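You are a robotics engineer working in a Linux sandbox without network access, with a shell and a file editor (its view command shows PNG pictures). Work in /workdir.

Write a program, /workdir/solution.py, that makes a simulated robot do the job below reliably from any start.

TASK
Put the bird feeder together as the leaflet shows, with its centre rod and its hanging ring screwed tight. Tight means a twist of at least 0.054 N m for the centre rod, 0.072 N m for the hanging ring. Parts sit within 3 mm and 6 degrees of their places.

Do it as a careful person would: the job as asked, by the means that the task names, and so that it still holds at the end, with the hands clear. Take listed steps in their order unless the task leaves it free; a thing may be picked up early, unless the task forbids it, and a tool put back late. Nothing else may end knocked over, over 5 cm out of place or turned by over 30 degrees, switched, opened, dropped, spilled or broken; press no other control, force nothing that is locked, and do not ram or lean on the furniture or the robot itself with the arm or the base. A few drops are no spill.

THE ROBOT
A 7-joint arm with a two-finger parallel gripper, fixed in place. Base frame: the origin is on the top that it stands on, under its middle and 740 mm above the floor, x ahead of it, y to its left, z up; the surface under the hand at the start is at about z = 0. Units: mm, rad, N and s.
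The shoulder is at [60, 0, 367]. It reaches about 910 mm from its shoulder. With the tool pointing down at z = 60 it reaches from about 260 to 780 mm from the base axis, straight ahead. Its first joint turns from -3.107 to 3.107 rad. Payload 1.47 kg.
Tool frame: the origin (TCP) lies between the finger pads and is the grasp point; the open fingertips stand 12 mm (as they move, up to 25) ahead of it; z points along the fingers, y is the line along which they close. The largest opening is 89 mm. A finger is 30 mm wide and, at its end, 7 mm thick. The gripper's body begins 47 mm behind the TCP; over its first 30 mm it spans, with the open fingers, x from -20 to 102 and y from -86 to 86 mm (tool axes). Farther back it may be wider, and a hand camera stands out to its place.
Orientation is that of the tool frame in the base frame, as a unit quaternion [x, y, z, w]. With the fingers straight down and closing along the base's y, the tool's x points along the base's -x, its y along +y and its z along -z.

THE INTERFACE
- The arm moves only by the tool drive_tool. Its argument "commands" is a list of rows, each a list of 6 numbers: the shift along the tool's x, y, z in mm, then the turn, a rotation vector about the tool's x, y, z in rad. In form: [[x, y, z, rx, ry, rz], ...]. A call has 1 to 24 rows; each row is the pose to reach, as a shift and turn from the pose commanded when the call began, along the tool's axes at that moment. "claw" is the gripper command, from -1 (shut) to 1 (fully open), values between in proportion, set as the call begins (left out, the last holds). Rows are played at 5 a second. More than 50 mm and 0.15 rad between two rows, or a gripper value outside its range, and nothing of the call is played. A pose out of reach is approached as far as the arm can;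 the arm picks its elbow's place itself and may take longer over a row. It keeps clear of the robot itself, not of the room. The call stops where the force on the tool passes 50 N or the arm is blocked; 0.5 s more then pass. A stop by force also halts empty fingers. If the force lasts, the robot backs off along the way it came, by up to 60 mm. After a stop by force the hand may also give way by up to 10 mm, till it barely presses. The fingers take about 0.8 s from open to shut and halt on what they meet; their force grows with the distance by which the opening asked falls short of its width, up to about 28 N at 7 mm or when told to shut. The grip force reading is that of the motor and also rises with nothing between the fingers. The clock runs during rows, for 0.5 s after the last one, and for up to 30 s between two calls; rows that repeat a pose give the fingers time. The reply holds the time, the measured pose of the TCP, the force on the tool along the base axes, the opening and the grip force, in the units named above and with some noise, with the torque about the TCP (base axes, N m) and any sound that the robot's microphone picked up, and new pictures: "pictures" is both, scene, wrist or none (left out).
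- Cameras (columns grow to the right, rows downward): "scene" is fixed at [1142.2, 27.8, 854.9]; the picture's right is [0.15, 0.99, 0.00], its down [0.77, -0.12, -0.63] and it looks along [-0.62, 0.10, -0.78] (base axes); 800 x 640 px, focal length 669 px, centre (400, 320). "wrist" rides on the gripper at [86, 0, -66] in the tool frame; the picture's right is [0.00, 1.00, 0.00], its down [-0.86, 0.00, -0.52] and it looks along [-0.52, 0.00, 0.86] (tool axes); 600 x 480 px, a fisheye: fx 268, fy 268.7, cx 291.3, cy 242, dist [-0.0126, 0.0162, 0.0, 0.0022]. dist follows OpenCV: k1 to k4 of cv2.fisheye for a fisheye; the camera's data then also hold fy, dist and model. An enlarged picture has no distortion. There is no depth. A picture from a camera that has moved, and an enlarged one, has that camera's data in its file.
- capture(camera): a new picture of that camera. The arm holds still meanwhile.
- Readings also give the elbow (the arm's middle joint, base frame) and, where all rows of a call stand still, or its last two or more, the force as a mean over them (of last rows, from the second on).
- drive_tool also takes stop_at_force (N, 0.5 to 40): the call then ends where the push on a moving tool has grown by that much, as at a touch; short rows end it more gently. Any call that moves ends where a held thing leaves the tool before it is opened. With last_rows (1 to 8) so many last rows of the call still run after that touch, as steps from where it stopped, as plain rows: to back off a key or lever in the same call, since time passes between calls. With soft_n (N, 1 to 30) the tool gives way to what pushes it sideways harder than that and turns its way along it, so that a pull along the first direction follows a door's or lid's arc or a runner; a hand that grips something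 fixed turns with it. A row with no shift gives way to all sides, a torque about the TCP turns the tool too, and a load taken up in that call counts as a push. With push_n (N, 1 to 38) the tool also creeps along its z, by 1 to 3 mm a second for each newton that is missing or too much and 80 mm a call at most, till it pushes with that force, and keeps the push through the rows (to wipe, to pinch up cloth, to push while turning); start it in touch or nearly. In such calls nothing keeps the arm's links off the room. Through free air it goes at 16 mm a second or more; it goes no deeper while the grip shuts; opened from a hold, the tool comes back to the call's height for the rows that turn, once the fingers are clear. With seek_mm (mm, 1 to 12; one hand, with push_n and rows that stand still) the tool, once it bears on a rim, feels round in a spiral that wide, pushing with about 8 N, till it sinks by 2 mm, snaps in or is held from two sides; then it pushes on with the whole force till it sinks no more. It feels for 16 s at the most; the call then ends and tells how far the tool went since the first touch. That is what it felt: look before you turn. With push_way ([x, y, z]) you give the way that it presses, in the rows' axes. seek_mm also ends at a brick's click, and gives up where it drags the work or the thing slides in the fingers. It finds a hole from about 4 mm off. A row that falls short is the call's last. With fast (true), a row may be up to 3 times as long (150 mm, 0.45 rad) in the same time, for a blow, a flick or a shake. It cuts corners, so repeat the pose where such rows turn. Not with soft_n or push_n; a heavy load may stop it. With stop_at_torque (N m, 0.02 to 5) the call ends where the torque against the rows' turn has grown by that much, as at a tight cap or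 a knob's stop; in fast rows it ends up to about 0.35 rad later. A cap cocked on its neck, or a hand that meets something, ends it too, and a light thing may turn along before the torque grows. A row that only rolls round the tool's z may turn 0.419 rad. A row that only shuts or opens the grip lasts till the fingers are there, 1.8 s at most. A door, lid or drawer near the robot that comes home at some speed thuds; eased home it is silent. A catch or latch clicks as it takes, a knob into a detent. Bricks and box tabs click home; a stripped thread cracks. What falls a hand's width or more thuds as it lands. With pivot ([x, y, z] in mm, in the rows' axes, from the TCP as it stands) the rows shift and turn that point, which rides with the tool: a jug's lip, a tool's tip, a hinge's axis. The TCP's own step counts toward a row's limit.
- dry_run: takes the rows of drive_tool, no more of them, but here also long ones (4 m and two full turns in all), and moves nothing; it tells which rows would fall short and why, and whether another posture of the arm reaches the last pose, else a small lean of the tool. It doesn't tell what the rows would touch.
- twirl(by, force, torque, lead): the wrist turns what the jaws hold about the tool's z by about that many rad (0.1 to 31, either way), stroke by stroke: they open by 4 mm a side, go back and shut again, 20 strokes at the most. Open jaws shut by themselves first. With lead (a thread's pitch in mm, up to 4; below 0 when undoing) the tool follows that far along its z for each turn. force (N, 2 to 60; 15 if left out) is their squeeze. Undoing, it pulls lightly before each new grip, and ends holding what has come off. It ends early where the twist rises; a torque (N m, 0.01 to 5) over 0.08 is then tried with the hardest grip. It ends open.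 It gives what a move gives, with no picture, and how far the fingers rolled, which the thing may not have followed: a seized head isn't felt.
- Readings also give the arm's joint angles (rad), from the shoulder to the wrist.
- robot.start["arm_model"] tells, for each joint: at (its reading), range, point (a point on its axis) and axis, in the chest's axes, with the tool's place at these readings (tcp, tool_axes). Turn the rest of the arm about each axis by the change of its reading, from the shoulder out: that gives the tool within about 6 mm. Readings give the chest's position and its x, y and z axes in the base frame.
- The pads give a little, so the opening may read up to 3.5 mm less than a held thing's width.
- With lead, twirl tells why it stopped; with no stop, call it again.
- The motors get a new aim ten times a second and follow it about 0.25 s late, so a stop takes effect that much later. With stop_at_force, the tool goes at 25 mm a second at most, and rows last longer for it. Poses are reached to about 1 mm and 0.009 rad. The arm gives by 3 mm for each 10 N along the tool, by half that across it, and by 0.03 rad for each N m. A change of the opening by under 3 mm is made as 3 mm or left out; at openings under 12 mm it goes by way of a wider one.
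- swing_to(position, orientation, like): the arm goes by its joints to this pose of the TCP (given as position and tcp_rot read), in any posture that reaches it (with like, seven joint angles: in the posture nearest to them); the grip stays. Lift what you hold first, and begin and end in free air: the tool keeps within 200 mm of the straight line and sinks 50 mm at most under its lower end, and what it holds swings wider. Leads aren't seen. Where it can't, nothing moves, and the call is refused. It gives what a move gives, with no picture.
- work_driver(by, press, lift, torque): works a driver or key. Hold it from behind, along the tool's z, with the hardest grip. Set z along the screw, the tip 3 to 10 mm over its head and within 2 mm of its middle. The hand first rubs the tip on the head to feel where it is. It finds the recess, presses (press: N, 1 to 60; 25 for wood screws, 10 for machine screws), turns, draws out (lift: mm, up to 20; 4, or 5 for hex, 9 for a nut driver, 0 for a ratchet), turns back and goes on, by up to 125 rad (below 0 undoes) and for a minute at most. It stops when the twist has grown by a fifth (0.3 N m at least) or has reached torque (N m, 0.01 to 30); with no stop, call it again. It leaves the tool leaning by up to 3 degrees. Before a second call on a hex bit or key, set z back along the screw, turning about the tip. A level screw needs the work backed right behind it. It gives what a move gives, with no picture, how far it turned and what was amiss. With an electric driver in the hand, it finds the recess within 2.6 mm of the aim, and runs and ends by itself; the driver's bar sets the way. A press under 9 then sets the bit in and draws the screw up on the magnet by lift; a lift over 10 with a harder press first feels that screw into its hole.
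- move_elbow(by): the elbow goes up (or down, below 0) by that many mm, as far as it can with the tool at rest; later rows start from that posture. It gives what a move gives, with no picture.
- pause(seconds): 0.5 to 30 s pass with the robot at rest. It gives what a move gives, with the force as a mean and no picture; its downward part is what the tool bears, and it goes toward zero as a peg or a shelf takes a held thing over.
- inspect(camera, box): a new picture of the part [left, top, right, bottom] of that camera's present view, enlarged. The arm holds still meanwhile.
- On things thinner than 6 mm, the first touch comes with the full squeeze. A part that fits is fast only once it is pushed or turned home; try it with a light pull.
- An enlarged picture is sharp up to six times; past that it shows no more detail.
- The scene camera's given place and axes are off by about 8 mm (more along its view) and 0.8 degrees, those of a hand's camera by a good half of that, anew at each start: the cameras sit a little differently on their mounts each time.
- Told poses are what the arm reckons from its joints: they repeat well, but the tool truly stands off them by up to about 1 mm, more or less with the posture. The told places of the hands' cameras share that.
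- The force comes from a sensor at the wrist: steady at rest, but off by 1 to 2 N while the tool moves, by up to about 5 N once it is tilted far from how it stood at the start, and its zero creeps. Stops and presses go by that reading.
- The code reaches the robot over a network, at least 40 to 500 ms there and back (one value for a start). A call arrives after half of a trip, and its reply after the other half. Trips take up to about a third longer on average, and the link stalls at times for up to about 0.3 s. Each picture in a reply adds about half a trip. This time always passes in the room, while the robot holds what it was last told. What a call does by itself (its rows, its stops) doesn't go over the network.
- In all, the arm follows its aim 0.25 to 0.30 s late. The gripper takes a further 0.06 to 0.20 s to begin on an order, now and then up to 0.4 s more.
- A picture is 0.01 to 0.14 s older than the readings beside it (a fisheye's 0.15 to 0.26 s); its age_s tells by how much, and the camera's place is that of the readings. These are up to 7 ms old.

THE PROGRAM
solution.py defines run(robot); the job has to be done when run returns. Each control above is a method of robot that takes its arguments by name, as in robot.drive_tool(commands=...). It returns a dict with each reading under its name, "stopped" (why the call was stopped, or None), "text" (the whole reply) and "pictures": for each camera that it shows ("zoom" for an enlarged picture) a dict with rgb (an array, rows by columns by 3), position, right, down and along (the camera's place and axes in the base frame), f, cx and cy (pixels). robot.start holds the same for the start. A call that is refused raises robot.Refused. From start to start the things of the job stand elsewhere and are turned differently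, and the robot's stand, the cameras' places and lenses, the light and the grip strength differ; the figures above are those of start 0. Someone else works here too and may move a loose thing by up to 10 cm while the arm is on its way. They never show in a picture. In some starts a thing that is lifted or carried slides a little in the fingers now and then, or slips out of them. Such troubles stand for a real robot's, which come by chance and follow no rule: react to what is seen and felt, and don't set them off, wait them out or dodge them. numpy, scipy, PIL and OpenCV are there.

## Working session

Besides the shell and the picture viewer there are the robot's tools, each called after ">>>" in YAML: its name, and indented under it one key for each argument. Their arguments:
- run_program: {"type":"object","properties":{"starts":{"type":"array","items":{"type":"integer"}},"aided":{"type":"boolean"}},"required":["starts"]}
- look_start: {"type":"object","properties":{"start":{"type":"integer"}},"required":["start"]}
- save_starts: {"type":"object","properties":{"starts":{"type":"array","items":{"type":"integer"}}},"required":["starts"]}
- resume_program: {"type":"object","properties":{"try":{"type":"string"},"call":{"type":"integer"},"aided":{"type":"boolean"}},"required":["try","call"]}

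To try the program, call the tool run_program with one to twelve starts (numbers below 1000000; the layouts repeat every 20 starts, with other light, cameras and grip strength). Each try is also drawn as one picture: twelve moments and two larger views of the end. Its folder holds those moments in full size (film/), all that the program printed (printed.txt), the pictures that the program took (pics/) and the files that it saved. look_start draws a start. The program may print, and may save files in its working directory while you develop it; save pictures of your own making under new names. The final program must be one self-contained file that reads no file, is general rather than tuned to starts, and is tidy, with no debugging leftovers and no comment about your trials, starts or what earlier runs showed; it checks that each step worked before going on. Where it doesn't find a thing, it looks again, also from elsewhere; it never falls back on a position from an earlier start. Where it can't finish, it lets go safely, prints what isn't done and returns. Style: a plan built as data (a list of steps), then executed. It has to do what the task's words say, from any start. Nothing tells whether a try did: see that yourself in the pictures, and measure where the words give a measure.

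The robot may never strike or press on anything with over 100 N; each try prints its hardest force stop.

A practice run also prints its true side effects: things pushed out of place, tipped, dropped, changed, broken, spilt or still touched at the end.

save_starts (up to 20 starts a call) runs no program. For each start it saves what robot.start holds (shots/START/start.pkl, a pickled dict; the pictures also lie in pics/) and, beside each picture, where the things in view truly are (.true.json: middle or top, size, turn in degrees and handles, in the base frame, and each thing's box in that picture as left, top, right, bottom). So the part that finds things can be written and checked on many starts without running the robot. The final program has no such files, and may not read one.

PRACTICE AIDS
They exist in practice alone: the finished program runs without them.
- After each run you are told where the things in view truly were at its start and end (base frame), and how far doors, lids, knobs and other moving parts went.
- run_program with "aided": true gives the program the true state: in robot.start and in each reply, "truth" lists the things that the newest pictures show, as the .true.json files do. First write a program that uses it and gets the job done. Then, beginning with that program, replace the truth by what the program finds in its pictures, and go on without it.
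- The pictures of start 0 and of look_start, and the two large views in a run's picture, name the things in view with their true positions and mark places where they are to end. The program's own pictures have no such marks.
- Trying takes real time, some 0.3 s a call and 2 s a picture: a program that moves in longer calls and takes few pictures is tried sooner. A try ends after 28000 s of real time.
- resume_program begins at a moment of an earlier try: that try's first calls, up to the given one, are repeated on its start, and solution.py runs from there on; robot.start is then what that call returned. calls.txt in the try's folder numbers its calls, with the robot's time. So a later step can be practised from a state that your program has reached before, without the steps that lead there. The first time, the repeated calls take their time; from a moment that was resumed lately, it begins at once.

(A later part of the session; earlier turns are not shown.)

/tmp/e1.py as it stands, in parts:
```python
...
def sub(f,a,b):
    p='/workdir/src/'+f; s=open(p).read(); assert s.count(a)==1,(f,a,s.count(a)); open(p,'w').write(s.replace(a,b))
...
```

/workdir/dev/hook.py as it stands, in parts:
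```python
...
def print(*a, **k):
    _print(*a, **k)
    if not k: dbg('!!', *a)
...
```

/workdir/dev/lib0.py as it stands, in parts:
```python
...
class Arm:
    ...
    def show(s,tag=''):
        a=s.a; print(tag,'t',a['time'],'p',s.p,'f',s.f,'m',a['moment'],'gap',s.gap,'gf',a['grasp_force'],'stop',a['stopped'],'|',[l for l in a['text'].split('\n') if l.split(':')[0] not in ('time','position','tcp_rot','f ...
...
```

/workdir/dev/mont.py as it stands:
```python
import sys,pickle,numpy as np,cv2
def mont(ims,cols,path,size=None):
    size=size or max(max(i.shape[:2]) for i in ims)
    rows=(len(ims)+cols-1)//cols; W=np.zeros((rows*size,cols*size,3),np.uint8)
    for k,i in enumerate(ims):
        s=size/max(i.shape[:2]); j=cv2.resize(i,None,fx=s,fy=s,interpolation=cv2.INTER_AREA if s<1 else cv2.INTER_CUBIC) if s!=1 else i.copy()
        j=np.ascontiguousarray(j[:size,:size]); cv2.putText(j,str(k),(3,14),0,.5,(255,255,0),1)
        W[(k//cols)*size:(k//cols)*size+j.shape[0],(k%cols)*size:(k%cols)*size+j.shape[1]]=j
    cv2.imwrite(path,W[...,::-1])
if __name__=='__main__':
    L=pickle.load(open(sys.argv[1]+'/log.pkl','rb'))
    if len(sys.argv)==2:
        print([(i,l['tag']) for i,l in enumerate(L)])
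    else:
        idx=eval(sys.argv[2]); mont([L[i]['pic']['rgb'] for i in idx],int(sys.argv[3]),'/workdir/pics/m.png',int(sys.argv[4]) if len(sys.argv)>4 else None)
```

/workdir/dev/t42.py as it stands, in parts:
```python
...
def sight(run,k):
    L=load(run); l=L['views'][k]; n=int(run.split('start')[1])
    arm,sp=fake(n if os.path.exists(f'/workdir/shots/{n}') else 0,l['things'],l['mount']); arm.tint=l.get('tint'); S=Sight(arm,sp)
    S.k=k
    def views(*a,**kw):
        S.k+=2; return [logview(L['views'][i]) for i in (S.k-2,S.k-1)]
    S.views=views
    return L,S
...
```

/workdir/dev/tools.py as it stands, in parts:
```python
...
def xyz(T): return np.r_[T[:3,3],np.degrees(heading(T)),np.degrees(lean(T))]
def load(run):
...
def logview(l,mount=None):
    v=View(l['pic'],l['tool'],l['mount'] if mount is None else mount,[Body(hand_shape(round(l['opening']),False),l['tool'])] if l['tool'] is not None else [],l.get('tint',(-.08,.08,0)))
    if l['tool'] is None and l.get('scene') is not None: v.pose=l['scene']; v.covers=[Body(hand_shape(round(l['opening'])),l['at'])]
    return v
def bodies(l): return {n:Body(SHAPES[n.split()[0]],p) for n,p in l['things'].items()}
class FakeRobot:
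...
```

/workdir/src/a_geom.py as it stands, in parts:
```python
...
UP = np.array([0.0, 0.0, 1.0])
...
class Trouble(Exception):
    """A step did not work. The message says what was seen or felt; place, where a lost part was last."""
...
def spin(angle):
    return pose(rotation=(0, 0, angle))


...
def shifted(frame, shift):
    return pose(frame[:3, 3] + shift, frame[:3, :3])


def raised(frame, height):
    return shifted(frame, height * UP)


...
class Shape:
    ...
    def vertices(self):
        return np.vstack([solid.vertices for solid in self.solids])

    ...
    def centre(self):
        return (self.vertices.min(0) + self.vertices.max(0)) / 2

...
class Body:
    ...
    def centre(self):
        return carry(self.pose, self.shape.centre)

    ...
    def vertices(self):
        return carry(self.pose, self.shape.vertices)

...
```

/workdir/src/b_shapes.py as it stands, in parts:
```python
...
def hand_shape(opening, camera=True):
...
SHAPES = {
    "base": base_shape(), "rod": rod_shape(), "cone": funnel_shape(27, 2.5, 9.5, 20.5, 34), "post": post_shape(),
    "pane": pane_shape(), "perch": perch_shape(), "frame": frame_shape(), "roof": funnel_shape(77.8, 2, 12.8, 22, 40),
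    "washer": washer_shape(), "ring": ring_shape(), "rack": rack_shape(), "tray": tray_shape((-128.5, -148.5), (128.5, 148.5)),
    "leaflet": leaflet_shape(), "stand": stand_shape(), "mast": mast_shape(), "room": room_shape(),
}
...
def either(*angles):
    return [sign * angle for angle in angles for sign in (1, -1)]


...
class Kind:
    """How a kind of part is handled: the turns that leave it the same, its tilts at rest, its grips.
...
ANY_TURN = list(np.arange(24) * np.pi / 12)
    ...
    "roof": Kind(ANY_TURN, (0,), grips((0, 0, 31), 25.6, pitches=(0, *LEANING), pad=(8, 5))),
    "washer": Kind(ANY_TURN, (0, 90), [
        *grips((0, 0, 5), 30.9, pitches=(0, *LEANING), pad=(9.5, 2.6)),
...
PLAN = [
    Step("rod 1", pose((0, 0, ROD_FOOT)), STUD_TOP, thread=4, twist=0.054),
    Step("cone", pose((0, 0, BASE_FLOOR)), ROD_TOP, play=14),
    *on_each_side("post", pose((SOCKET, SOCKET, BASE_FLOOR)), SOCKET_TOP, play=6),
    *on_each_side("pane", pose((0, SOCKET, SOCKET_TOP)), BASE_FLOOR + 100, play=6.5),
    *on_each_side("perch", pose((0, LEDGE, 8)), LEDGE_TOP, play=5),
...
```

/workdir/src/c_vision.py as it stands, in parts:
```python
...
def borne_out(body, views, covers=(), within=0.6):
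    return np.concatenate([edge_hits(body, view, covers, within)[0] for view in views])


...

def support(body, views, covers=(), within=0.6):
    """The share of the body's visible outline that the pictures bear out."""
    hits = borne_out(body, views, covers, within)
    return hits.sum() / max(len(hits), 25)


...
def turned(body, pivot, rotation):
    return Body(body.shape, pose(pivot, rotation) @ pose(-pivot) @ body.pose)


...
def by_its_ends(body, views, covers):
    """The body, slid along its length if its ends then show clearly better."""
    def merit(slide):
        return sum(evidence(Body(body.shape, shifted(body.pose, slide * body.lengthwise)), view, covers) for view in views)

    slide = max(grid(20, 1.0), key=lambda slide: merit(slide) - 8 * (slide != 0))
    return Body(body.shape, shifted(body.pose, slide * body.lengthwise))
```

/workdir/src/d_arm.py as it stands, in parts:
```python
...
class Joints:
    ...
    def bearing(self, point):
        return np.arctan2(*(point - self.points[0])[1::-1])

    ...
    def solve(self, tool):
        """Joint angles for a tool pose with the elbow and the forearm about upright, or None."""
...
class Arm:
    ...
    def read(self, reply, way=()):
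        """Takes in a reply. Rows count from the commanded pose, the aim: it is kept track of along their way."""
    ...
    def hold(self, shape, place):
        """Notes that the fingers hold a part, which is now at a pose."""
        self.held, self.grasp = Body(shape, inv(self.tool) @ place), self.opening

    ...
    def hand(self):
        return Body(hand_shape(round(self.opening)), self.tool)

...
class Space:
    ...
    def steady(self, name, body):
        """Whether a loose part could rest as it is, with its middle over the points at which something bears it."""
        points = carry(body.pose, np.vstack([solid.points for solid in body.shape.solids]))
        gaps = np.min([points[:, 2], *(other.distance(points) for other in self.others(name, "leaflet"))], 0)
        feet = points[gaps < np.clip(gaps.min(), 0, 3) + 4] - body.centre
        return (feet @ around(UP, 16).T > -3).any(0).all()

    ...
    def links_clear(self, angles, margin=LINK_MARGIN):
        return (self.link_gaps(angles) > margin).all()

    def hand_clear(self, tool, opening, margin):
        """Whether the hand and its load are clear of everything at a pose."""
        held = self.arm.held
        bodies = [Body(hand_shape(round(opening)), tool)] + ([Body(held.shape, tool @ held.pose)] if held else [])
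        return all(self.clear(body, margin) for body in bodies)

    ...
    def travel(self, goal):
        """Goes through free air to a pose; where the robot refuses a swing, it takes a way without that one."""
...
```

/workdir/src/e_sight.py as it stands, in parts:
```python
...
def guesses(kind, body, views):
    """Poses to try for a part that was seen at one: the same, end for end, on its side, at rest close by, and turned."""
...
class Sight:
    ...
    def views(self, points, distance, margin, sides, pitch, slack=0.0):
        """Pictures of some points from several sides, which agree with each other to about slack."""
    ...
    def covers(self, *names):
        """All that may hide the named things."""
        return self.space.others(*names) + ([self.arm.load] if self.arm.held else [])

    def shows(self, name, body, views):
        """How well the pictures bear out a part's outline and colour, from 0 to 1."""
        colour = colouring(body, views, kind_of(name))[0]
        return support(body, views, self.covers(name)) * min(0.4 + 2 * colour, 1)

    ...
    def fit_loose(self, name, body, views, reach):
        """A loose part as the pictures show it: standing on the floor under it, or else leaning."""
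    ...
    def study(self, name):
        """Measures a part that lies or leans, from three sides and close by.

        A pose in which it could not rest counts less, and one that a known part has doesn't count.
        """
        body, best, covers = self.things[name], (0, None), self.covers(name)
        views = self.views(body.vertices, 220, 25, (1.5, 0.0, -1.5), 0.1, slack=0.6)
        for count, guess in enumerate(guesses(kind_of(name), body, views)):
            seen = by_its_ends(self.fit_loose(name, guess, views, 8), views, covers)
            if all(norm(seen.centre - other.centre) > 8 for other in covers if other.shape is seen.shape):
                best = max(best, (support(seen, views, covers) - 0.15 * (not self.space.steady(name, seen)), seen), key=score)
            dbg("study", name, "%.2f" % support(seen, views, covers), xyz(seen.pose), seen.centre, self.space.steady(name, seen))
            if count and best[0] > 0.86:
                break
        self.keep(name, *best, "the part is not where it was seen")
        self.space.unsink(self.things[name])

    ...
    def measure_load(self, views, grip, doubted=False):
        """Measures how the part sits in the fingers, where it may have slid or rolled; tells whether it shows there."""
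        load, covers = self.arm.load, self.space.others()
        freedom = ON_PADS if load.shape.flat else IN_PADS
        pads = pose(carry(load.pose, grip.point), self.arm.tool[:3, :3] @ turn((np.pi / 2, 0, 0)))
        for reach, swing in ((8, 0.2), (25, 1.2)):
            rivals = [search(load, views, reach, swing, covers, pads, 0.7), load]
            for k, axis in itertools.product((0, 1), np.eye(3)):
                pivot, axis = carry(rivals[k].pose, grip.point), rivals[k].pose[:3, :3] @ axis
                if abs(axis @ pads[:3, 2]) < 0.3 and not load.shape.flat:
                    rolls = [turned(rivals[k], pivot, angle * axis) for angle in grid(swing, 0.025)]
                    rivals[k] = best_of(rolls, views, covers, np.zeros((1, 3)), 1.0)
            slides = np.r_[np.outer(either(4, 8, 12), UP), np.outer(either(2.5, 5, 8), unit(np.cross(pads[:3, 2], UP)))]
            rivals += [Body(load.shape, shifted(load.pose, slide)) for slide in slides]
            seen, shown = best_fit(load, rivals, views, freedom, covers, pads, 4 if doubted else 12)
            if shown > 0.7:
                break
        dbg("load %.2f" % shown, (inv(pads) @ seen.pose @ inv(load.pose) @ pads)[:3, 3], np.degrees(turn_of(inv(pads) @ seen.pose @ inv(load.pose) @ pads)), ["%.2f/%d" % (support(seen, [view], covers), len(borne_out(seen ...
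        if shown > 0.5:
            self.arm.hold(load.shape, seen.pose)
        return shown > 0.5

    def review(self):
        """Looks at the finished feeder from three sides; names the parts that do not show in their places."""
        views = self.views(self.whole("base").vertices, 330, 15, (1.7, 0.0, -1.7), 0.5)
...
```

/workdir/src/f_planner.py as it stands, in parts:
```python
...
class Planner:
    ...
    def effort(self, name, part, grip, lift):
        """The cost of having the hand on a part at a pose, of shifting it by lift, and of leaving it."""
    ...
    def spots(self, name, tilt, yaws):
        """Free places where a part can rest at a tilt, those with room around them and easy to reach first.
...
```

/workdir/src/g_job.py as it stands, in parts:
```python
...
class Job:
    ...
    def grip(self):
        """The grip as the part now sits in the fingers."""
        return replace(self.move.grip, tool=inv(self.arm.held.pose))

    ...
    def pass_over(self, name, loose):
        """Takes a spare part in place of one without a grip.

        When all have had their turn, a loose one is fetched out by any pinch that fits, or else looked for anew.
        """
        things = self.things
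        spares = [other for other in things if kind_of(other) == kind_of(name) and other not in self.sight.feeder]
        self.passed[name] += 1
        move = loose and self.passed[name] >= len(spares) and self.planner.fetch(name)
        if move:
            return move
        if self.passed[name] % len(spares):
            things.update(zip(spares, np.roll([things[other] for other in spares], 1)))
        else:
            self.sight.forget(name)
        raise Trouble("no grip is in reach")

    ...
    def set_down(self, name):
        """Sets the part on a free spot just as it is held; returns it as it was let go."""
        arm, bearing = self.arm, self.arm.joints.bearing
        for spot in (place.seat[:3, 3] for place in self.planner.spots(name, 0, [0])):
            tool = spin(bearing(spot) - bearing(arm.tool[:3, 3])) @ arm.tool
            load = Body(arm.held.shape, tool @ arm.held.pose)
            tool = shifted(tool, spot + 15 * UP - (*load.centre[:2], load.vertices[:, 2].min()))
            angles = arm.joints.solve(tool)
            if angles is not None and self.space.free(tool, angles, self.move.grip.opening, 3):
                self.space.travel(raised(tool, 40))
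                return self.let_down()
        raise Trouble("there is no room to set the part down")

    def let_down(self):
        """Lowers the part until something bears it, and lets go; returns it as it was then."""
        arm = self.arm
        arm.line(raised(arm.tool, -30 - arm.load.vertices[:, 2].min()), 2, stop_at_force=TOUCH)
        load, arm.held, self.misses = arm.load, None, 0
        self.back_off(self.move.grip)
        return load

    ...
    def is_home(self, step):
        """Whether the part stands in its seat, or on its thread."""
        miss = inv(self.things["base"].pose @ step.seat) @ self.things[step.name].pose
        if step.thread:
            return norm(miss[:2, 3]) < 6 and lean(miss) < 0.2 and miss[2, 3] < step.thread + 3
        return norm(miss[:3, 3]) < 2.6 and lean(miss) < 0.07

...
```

View /workdir/pics/m.png

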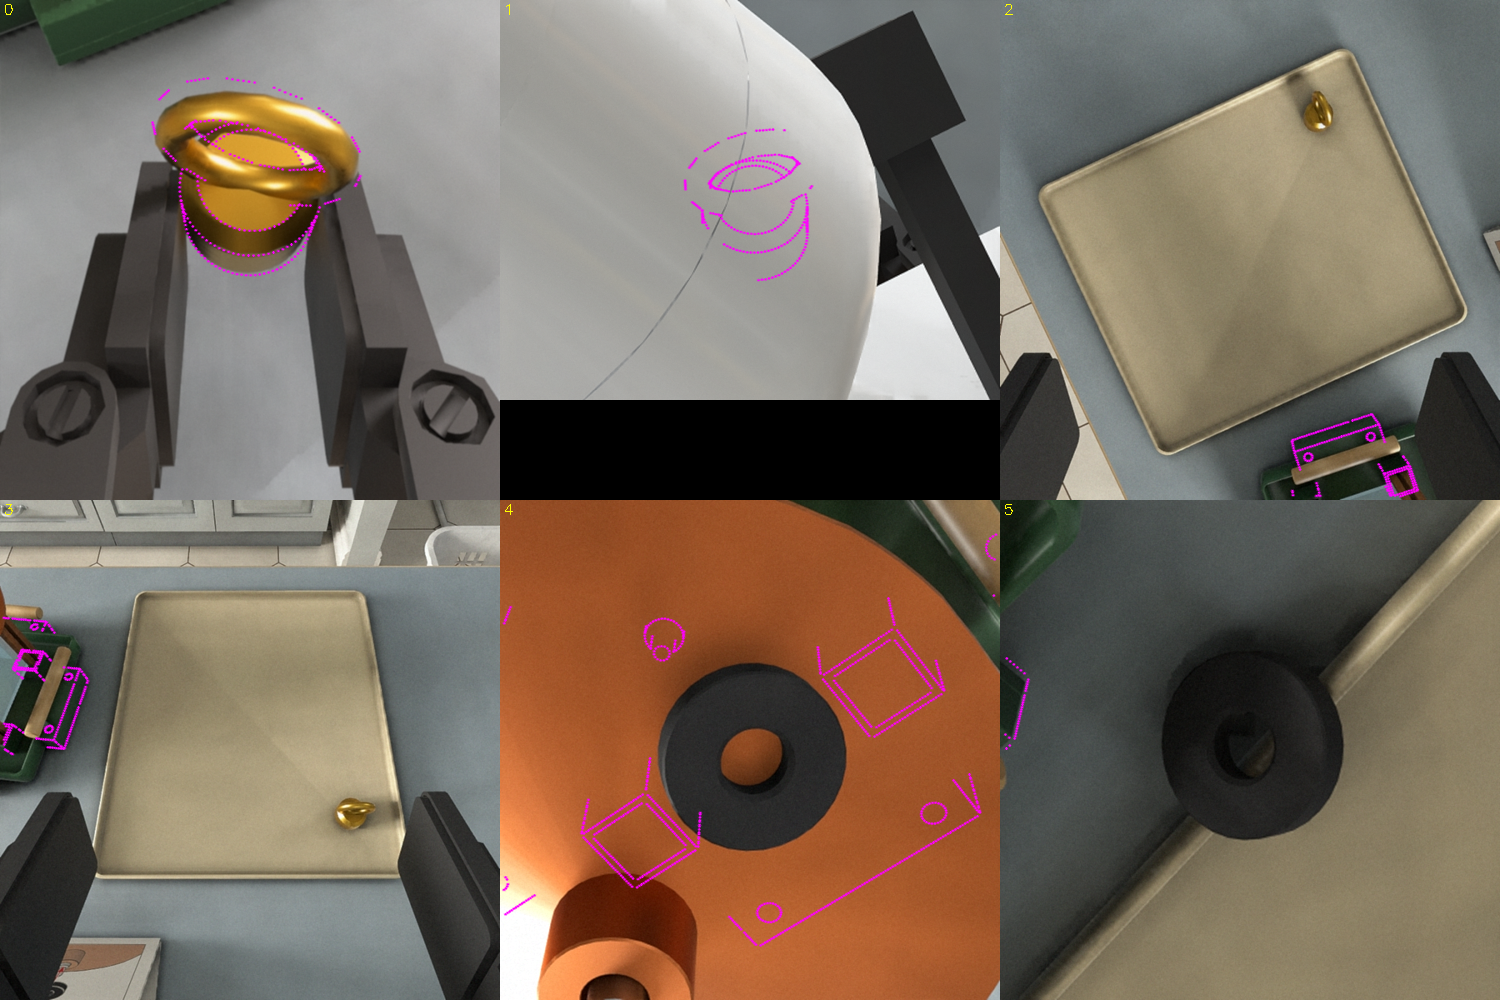

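```bash
cd /workdir/dev; export OMP_NUM_THREADS=1; cat > t126.py <<'EOF'
from tools import *
import tools
tools.dbg=lambda *a:None
def jobat(run,i):
    L=load(run)['views']; l=L[i]; job=Job(FakeRobot(5)); job.things.update(bodies(l)); arm=job.arm
    arm.mount=L[i-1]['mount'] if l['mount'] is None else l['mount']; arm.tool=l['at']; arm.angles=arm.joints.solve(arm.tool); arm.opening=l['opening']
    if l['held']: arm.held=Body(SHAPES[l['held'][0]],l['held'][1])
    job.sight.feeder[:]=['base']+[s.name for s in PLAN if s.name in job.things and job.is_home(s)]
    return job,L
if __name__=='__main__':
    job,L=jobat('042_start1033',190); arm=job.arm; print(xyz(arm.tool),arm.angles,xyz(arm.load.pose)); bearing=arm.joints.bearing
    for spot in (p.seat[:3,3] for p in job.planner.spots('ring',0,[0])):
        tool = spin(bearing(spot) - bearing(arm.tool[:3, 3])) @ arm.tool
        load_ = Body(arm.held.shape, tool @ arm.held.pose)
        tool = shifted(tool, spot + 15 * UP - (*load_.centre[:2], load_.vertices[:, 2].min()))
        a=arm.joints.solve(tool); print(spot,a,a is not None and job.space.links_clear(a,3),job.space.hand_clear(tool,34,3),Body(hand_shape(34),tool).vertices[:,2].min())
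    job,L=jobat('042_start1026',144); V=[logview(L[i]) for i in (142,143,144)]
    for v in V: v.slack=.6
    b=job.things['washer']; cov=job.sight.covers('washer')
    for g in list(guesses('washer',b,V))[:5]:
        s=by_its_ends(job.sight.fit_loose('washer',g,V,8),V,cov); print(xyz(s.pose),'%.2f'%support(s,V,cov),len(borne_out(s,V,cov)),'%.2f'%job.sight.shows('washer',s,V))
EOF
python3 t126.py
```

```text
[515.7  -80.3   47.3  106.61 119.91] [-0.6   1.07  0.13  1.47  0.55  1.48 -2.66] [509.08 -58.63  38.14  -0.03   0.09]
[509.19 -58.8    0.  ] [-0.59  1.15  0.14  1.38  0.51  1.49 -2.67] True False -0.008895930172382549
[ 457.17 -108.57    0.  ] [-0.75  1.05  0.13  1.59  0.52  1.41 -2.74] True False -0.008895930172382549
[ 404.58 -183.8     4.  ] [-0.98  0.99  0.12  1.69  0.52  1.38 -2.78] True False 3.9911040698276175
[561.21  -9.02   0.  ] [-0.44  1.31  0.15  1.05  0.51  1.62 -2.57] True False -0.008895930172382549
[ 352.56 -233.57    4.  ] [-1.18  0.96  0.12  1.76  0.52  1.35 -2.8 ] True False 3.9911040698276175
[ 300.54 -283.35    4.  ] [-1.37  0.96  0.12  1.77  0.52  1.35 -2.8 ] True False 3.9911040698276175
[439.02 222.84   0.  ] [ 0.06  1.12  0.14  1.45  0.51  1.46 -2.69] True False -0.008895930172382549
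[501.8  183.26   0.  ] [-0.05  1.23  0.15  1.22  0.51  1.55 -2.62] True False -0.008895930172382549
[613.24  40.76   0.  ] None False False -0.008895930172382549
[ 393.26 -119.89    4.  ] [-0.86  0.92  0.11  1.84  0.52  1.32 -2.83] True False 3.9911040698276175
[ 341.24 -169.67    4.  ] [-1.08  0.88  0.11  1.94  0.51  1.28 -2.87] True False 3.9911040698276175
[551.58 131.23   0.  ] [-0.16  1.35  0.15  0.99  0.51  1.64 -2.55] True False -0.008895930172382549
[ 289.22 -219.44    4.  ] [-1.31  0.86  0.11  1.98  0.51  1.26 -2.88] True False 3.9911040698276175
[ 329.92 -105.76    4.  ] [-0.94  0.82  0.1   2.07  0.5   1.22 -2.92] True False 3.9911040698276175
[ 225.31 -230.76    4.  ] [-1.52  0.82  0.1   2.09  0.5   1.21 -2.93] True False 3.9911040698276175
[549.89  54.88   0.  ] [-0.32  1.28  0.15  1.12  0.51  1.59 -2.59] True False -0.008895930172382549
[507.42 437.75   0.  ] None False False -0.008895930172382549
[ 277.9  -155.54    4.  ] [-1.21  0.8   0.1   2.14  0.49  1.19 -2.95] True False 3.9911040698276175
[ 213.99 -166.86    4.  ] None False False 3.9911040698276175
[280.14 -53.74   4.  ] None False False 3.9911040698276175
[444.08 451.88   0.  ] None False False -0.008895930172382549
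[ 228.12 -103.52    4.  ] None False False 3.9911040698276175
[518.74 373.85   0.  ] None False False -0.008895930172382549
[614.92 117.1    0.  ] None False False -0.008895930172382549
[243.37  10.73   4.  ] None False False 3.9911040698276175
[ 150.65 -152.73    4.  ] None False False 3.9911040698276175
[283.52  98.96   0.  ] [-0.21  0.78  0.12  2.21  0.47  1.14 -2.97] False False -0.008895930172382549
[570.76 423.62   0.  ] None False False -0.008895930172382549
[167.03  12.41   0.  ] None False False -0.008895930172382549
[628.57  16.22 128.83 -36.82  18.56] 0.85 542 0.85
[628.59  16.21 128.81 170.69  18.36] 0.85 544 0.85
[ 603.22  -47.38   12.58 -142.4    80.98] 0.92 42 0.42
[ 641.49  -38.44   21.36 -175.    111.96] 0.24 7 0.17
[623.   -41.52  14.72  22.34  27.19] 0.47 38 0.35
```

```bash
cd /workdir; cat > /tmp/e2.py <<'EOF'
exec(open('/tmp/e1.py').read().split("sub('d_arm.py'")[0])
sub('b_shapes.py','''"washer": Kind(ANY_TURN, (0, 90), [''','''"washer": Kind(ANY_TURN, (0,), [''')
sub('c_vision.py','''def support(body, views, covers=(), within=0.6):
    """The share of the body's visible outline that the pictures bear out."""
    hits = borne_out(body, views, covers, within)
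    return hits.sum() / max(len(hits), 25)''','''def support(body, views, covers=(), within=0.6, least=25):
    """The share of the body's visible outline that the pictures bear out; it falls if fewer points than least show."""
    hits = borne_out(body, views, covers, within)
    return hits.sum() / max(len(hits), least)''')
sub('e_sight.py','''                best = max(best, (support(seen, views, covers) - 0.15 * (not self.space.steady(name, seen)), seen), key=score)
''','''                shown = support(seen, views, covers, least=120) - 0.15 * (not self.space.steady(name, seen))
                best = max(best, (shown, seen), key=score)
''')
sub('e_sight.py','''        """Measures how the part sits in the fingers, where it may have slid or rolled; tells whether it shows there."""
''','''        """Measures how the part sits in the fingers, where it may have slid or rolled; tells whether it shows there.

        The arm may hide it from the fixed camera, whose picture comes last; then the hand camera's has to do.
        """
''')
sub('e_sight.py','''            self.arm.hold(load.shape, seen.pose)
        return shown > 0.5
''','''            self.arm.hold(load.shape, seen.pose)
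        elif len(views) > 1 and support(seen, views[:1], covers) > 0.7:
            return self.measure_load(views[:1], grip, doubted)
        return shown > 0.5
''')
s=open('/workdir/src/g_job.py').read()
a=s.index("        arm, bearing = self.arm, self.arm.joints.bearing\n"); b=s.index('        raise Trouble("there is no room to set the part down")')
s=s[:a]+'''        arm, grip, bearing = self.arm, self.grip, self.arm.joints.bearing
        lowest = np.r_[arm.load.vertices, arm.hand.vertices][:, 2].min()
        for place, angle in itertools.product(self.planner.spots(name, 0, [0]), (0, *either(0.8, 1.6, 2.4))):
            spot = place.seat[:3, 3]
            load = turned(arm.load, arm.load.centre, (bearing(spot) - bearing(arm.load.centre) + angle) * UP)
            part = shifted(load.pose, spot + 10 * UP - (*load.centre[:2], lowest))
            if self.planner.effort(name, part, grip, 30 * UP) < 3:
                self.space.travel(raised(part @ grip.tool, 30))
                return self.let_down()
'''+s[b:]
open('/workdir/src/g_job.py','w').write(s)
sub('g_job.py','''        When all have had their turn, a loose one is fetched out by any pinch that fits, or else looked for anew.
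''','''        When all have had their turn, a loose one is fetched out by any pinch that fits. If none does,
        and in every third round, it is looked for anew.
''')
sub('g_job.py','''loose and self.passed[name] >= len(spares) and''','''loose and self.passed[name] // len(spares) % 3 and''')
EOF
python3 /tmp/e2.py; awk '/LET FALL washer 38/{f=1} /FITTED/{f=0} f' runs/042_start1033/dbg.log | grep -v "  loose" | cut -c1-160 | head -70; grep -n "pane 1: the part slipped" -A70 runs/042_start1026/dbg.log | grep -v "  loose\|above" | cut -c1-160 | head -60
```

```text
#498 p133 !! LET FALL washer 38 0.3 [400.  34. 194.] call 498 real 1709
#506 p135 follow base 0.67 [ 0.12 -0.27  0.45 -0.11]
#506 p135 above washer 0.30 [-0.26 -0.35 -0.06] 0.30 2.7
#506 p135 spot washer 0.83 [404.4   29.14 128.98   2.85  18.5 ]
#515 p138 study washer 0.85 [404.48  29.52 129.35   6.19  18.56] [404.04  28.5  132.67] True
#515 p138 study washer 0.70 [ 404.19   29.79  128.59 -173.      9.47] [404.48  29.3  132.04] True
#515 p138 study washer 0.30 [341.12  15.53  19.13  80.69  83.94] [344.54  14.92  19.5 ] True
#515 p138 study washer 0.12 [347.14   4.69  30.85 101.05 112.24] [350.27   5.53  29.52] True
#515 p138 study washer 0.42 [345.36  32.11  25.05 -22.3   39.49] [343.95  30.39  27.75] True
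#515 p138 study washer 0.19 [380.13  20.58   8.   -10.85   0.  ] [380.13  20.58  11.5 ] True
#515 p138 study washer 0.85 [ 404.46   29.54  129.26 -176.33   18.6 ] [404.02  28.51 132.58] True
#515 p138 study washer 0.86 [404.5   29.58 129.42  28.64  18.59] [404.06  28.55 132.74] True
#515 p138 plan washer final grip 30.9 0.0 [401.09  21.66 155.03  44.05 161.41]
#519 p139 confirm washer 0.94 [-0.38  0.08  0.04 -0.11]
#522 p139 gap 29.7 [-0.1 -0.3  0.9]
#523 p139 !! IN HAND washer real 1804
#525 p139 !! LET FALL washer 58 -0.6 [357.  48. 192.] call 525 real 1810
#533 p141 follow base 0.70 [0.2  0.93 0.34 0.05]
#533 p141 follow tray 0.89 [-0.2   0.65  0.42  0.07]
#533 p141 above washer 0.30 [-0.54 -0.39 -0.1 ] 0.28 2.7
#533 p141 spot washer 0.79 [357.18  47.88 123.74  21.51  19.73]
#542 p144 study washer 0.87 [357.22  47.94 123.98  13.86  18.37] [356.36  47.25 127.3 ] True
#542 p144 study washer 0.89 [ 357.23   47.95  124.06 -140.82   18.37] [356.37  47.26 127.39] True
#542 p144 plan washer final grip 30.9 0.9333333333333333 [350.77  42.34 151.75  11.82 167.42]
#546 p145 confirm washer 0.93 [-0.33  0.26  0.04  0.32]
#549 p145 gap 29.7 [-0.5  0.   0.8]
#550 p145 !! IN HAND washer real 1894
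#551 p145 !! LET FALL washer 125 0.5 [401. -55. 191.] call 551 real 1896
#559 p147 follow base 0.63 [-0.72 -0.06  0.42 -0.02]
#559 p147 follow tray 0.81 [ 1.94  0.48  0.46 -0.1 ]
#559 p147 above washer 0.31 [0.23 0.35 0.35] 0.34 2.0
#559 p147 spot washer 0.44 [479.44  28.79 128.38  45.03  87.11]
#565 p149 follow base 0.65 [ 1.12 -0.96  0.5   0.25]
#565 p149 above washer 0.28 [-0.18 -0.69 -0.43] 0.25 2.2
#565 p149 spot washer 0.62 [500.04 237.61  12.4  140.69  76.07]
#571 p151 follow tray 0.90 [-2.42 -1.    0.49  0.08]
#571 p151 above washer 0.00 [0. 0. 0.] 0.00 2.0
#571 p151 spot washer 0.62 [500.04 237.61  12.4  140.69  76.07]
#577 p153 follow rack 0.73 [-0.58 -0.66  1.2   0.03]
#577 p153 above washer 0.00 [0. 0. 0.] 0.00 2.0
#577 p153 spot washer 0.62 [500.04 237.61  12.4  140.69  76.07]
#586 p156 study washer 0.33 [497.08 253.48  14.21 142.96  89.22] [499.19 256.27  14.26] True
#586 p156 study washer 0.35 [503.37 263.51  12.91 -46.63  62.48] [501.29 261.2   14.53] True
#586 p156 study washer 0.35 [534.07 217.24  20.56 141.7  100.48] [536.36 219.8   19.93] True
#586 p156 study washer 0.28 [513.1  242.2   20.45 143.56 111.57] [515.48 244.42  19.17] True
#586 p156 study washer 0.17 [538.29 239.49   4.     5.43   0.  ] [538.29 239.49   7.5 ] True
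#586 p156 study washer 0.17 [518.43 258.32   4.   -16.28   0.  ] [518.43 258.32   7.5 ] True
#586 p156 study washer 0.39 [520.51 248.11  13.01 -53.76  62.43] [518.45 245.8   14.63] True
#586 p156 study washer 0.41 [505.61 266.86  20.44 133.25  62.38] [503.53 264.56  22.06] True
#586 p156 study washer 0.23 [511.89 262.58   4.36 138.19  32.06] [513.7  262.98   7.33] True
#586 p156 study washer 0.33 [497.08 253.48  14.21 142.96  89.22] [499.19 256.27  14.26] True
#586 p156 study washer 0.31 [494.86 251.67  14.28 132.35 100.42] [497.02 254.34  13.65] True
#586 p156 study washer 0.31 [494.42 251.72  14.42 141.47 100.69] [496.71 254.29  13.78] True
#586 p156 !! washer: the part is not where it was seen
#592 p158 follow base 0.64 [ 0.89 -1.24  0.23  0.23]
#592 p158 follow rack 0.74 [-1.1   0.91  1.12 -0.05]
#592 p158 above washer 0.31 [ 0.17 -0.09 -0.41] 0.32 1.6
#592 p158 spot washer 0.57 [491.69 261.47   7.51 -29.68  74.22]
#598 p160 follow rack 0.75 [ 0.97 -0.87  1.    0.01]
#598 p160 above washer 0.00 [0. 0. 0.] 0.00 2.0
#598 p160 spot washer 0.57 [491.69 261.47   7.51 -29.68  74.22]
#604 p162 follow base 0.64 [-1.11  0.65  0.51 -0.26]
#604 p162 above washer 0.29 [-0.43 -0.35 -0.64] 0.28 1.1
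#604 p162 spot washer 0.57 [491.69 261.47   7.51 -29.68  74.22]
#610 p164 follow tray 0.94 [ 0.26 -0.6   0.16 -0.05]
#610 p164 above washer 0.08 [0. 0. 0.] 0.04 2.0
#610 p164 spot washer 0.67 [337.09 -25.4   23.68 -33.49 101.  ]
#619 p167 study washer 0.35 [339.31 -30.9   17.11 -37.47  82.22] [341.65 -28.34  17.59] True
#619 p167 study washer 0.36 [343.25 -25.96  15.36 146.38  75.55] [341.56 -28.9   16.23] True
#619 p167 study washer 0.50 [363.51 -48.23  10.78 117.31  55.3 ] [366.28 -47.46  12.77] True
115:#225 p51 !! pane 1: the part slipped out of the fingers
116-#231 p53 follow rack 0.71 [ 0.96  1.35  0.46 -0.02]
125-#231 p53 spot pane 1 0.86 [407.34 371.89  19.8  -34.32 100.86]
126-#240 p56 study pane 1 0.95 [363.94 305.61   5.84 -34.52  79.05] [385.89 338.18  13.43] True
127-#240 p56 study pane 1 0.94 [363.93 305.65   5.85 -34.52  79.05] [385.88 338.21  13.44] True
128-#240 p56 !! pane 1: no grip is in reach
129-#240 p56 plan pane 1 final grip 3 1.4333333333333333 [209.87 240.39  91.97 130.47 140.  ]
130-#246 p58 follow rack 0.65 [-1.63 -1.86 -0.75 -0.08]
132-#249 p58 gap 2.9 [-2.9 -1.8  0.6]
133-#255 p60 follow base 0.81 [-0.26  0.37 -0.81  0.1 ]
134-#256 p61 side view 0.95 [-0.39  0.03  1.56] [ 1.05  1.75 -0.61]
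135-#256 p61 merits [[13.0, 0.0], [21.0, 19.0], [13.0, 0.0], [6.0, -5.0], [21.0, 19.0], [13.0, -6.0], [8.0, 5.0], [11.0, -8.0], [13.0, 5.0], [14.0, -5.0], [10.0
136-#256 p61 load 0.92 [ 3.    3.01 -0.34] [ 0.06 -0.01  0.63] ['0.97/186', '0.84/123']
137-#260 p61 lower [0.84 0.06 0.81] [-0.2 -0.6 -2.2]
138-#265 p63 follow base 0.81 [-0.1  -0.43 -1.09 -0.04]
140-#265 p63 == pane 1 call 265 real 870
141-#274 p66 study pane 2 0.96 [364.08 305.51   5.91 -34.58  79.17] [386.08 338.06  13.42] True
142-#274 p66 study pane 2 0.96 [364.08 305.5    5.91 -34.59  79.18] [386.08 338.04  13.42] True
143-#274 p66 !! pane 2: no grip is in reach
144-#274 p66 plan pane 2 final grip 3 1.4666666666666668 [240.2  273.88  94.47 130.39 154.  ]
145-#280 p68 follow rack 0.82 [ 0.28  0.47 -0.71  0.01]
147-#283 p68 gap 2.9 [-1.3 -1.5  0.7]
148-#290 p70 follow base 0.81 [ 0.47  0.1  -0.58  0.08]
149-#291 p71 side view 0.89 [-0.1  -0.06  1.  ] [ 1.44  4.09 -0.69]
150-#291 p71 merits [[11.0, 15.0], [12.0, 14.0], [11.0, 15.0], [16.0, 18.0], [13.0, 3.0], [8.0, -5.0], [12.0, -3.0], [7.0, -6.0], [11.0, -1.0], [10.0, 4.0], [16
151-#291 p71 load 0.92 [-0.23 -2.39  0.34] [-0.36  0.04  0.16] ['0.98/209', '0.83/143']
152-#295 p71 lower [0.81 0.21 3.22] [ 0.4  0.  -0.9]
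153-#300 p73 follow base 0.82 [-0.27  0.54 -0.61 -0.01]
155-#300 p73 == pane 2 call 300 real 999
156-#309 p76 study pane 3 0.93 [364.01 305.37   5.98 -34.51  79.09] [385.95 337.94  13.55] True
157-#309 p76 study pane 3 0.93 [364.03 305.4    5.99 -34.51  79.07] [385.97 337.97  13.58] True
158-#309 p76 !! pane 3: no grip is in reach
159-#309 p76 plan pane 3 final grip 3 1.4333333333333333 [280.1  300.28  91.97 130.4  140.  ]
160-#315 p78 follow rack 0.82 [ 0.19 -0.12 -0.97  0.05]
162-#318 p78 gap 2.9 [-3.  -2.1  0.6]
163-#325 p80 follow base 0.72 [ 0.09 -1.14 -0.41  0.01]
164-#326 p81 side view 0.85 [0.52 0.03 1.  ] [ 0.63  3.77 -0.36]
165-#326 p81 merits [[10.0, 8.0], [13.0, 10.0], [10.0, 8.0], [14.0, 13.0], [11.0, 3.0], [9.0, -10.0], [12.0, -9.0], [8.0, -7.0], [9.0, -8.0], [9.0, 8.0], [15.0,
166-#326 p81 load 0.86 [-0.89 -1.99 -0.1 ] [0.03 0.14 0.3 ] ['0.95/177', '0.74/124']
167-#330 p81 lower [ 1.18 -0.36  2.54] [ 1.6  1.9 -1.9]
168-#335 p83 follow base 0.63 [ 0.37  0.   -0.39 -0.08]
170-#335 p83 == pane 3 call 335 real 1110
171-#345 p86 study pane 4 0.92 [363.97 305.67   5.78 -34.55  79.16] [385.96 338.23  13.3 ] True
172-#345 p86 study pane 4 0.91 [363.98 305.66   5.77 -34.55  79.16] [385.97 338.22  13.29] True
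173-#345 p86 plan pane 4 rack grip 71 1.9333333333333333 [373.99 322.32  32.14  58.22 134.09]
174-#350 p87 confirm pane 4 0.97 [ 0.71 -1.17  0.03  0.04]
175-#353 p87 gap 70.7 [-0.7  1.   0.4]
176-#359 p89 follow rack 0.80 [1.49 1.41 0.   0.1 ]
177-#360 p90 side view 0.80 [ 0.26  0.67 -1.84] [ 3.95  4.15 -0.01]
178-#360 p90 merits [[25.0, 8.0], [24.0, 10.0], [25.0, 11.0], [12.0, -2.0], [2.0, -7.0], [-2.0, -17.0], [8.0, -14.0], [-3.0, -11.0], [-4.0, -13.0], [25.0, 20.0]
179-#360 p90 load 0.90 [0.84 0.12 0.29] [-0.65 -0.25  0.24] ['0.93/190', '0.87/139']
180-#363 p90 lower [ 0.21  0.11 -0.68] [ 0.  -0.3 -3.2]
181-#368 p92 follow rack 0.73 [ 0.75  0.47 -0.4  -0.14]
183-#368 p92 plan pane 4 final grip 3 1.4333333333333333 [317.85 331.86  91.76 130.26 140.19]
184-#374 p94 follow rack 0.78 [-1.59 -1.16 -1.43 -0.06]
```

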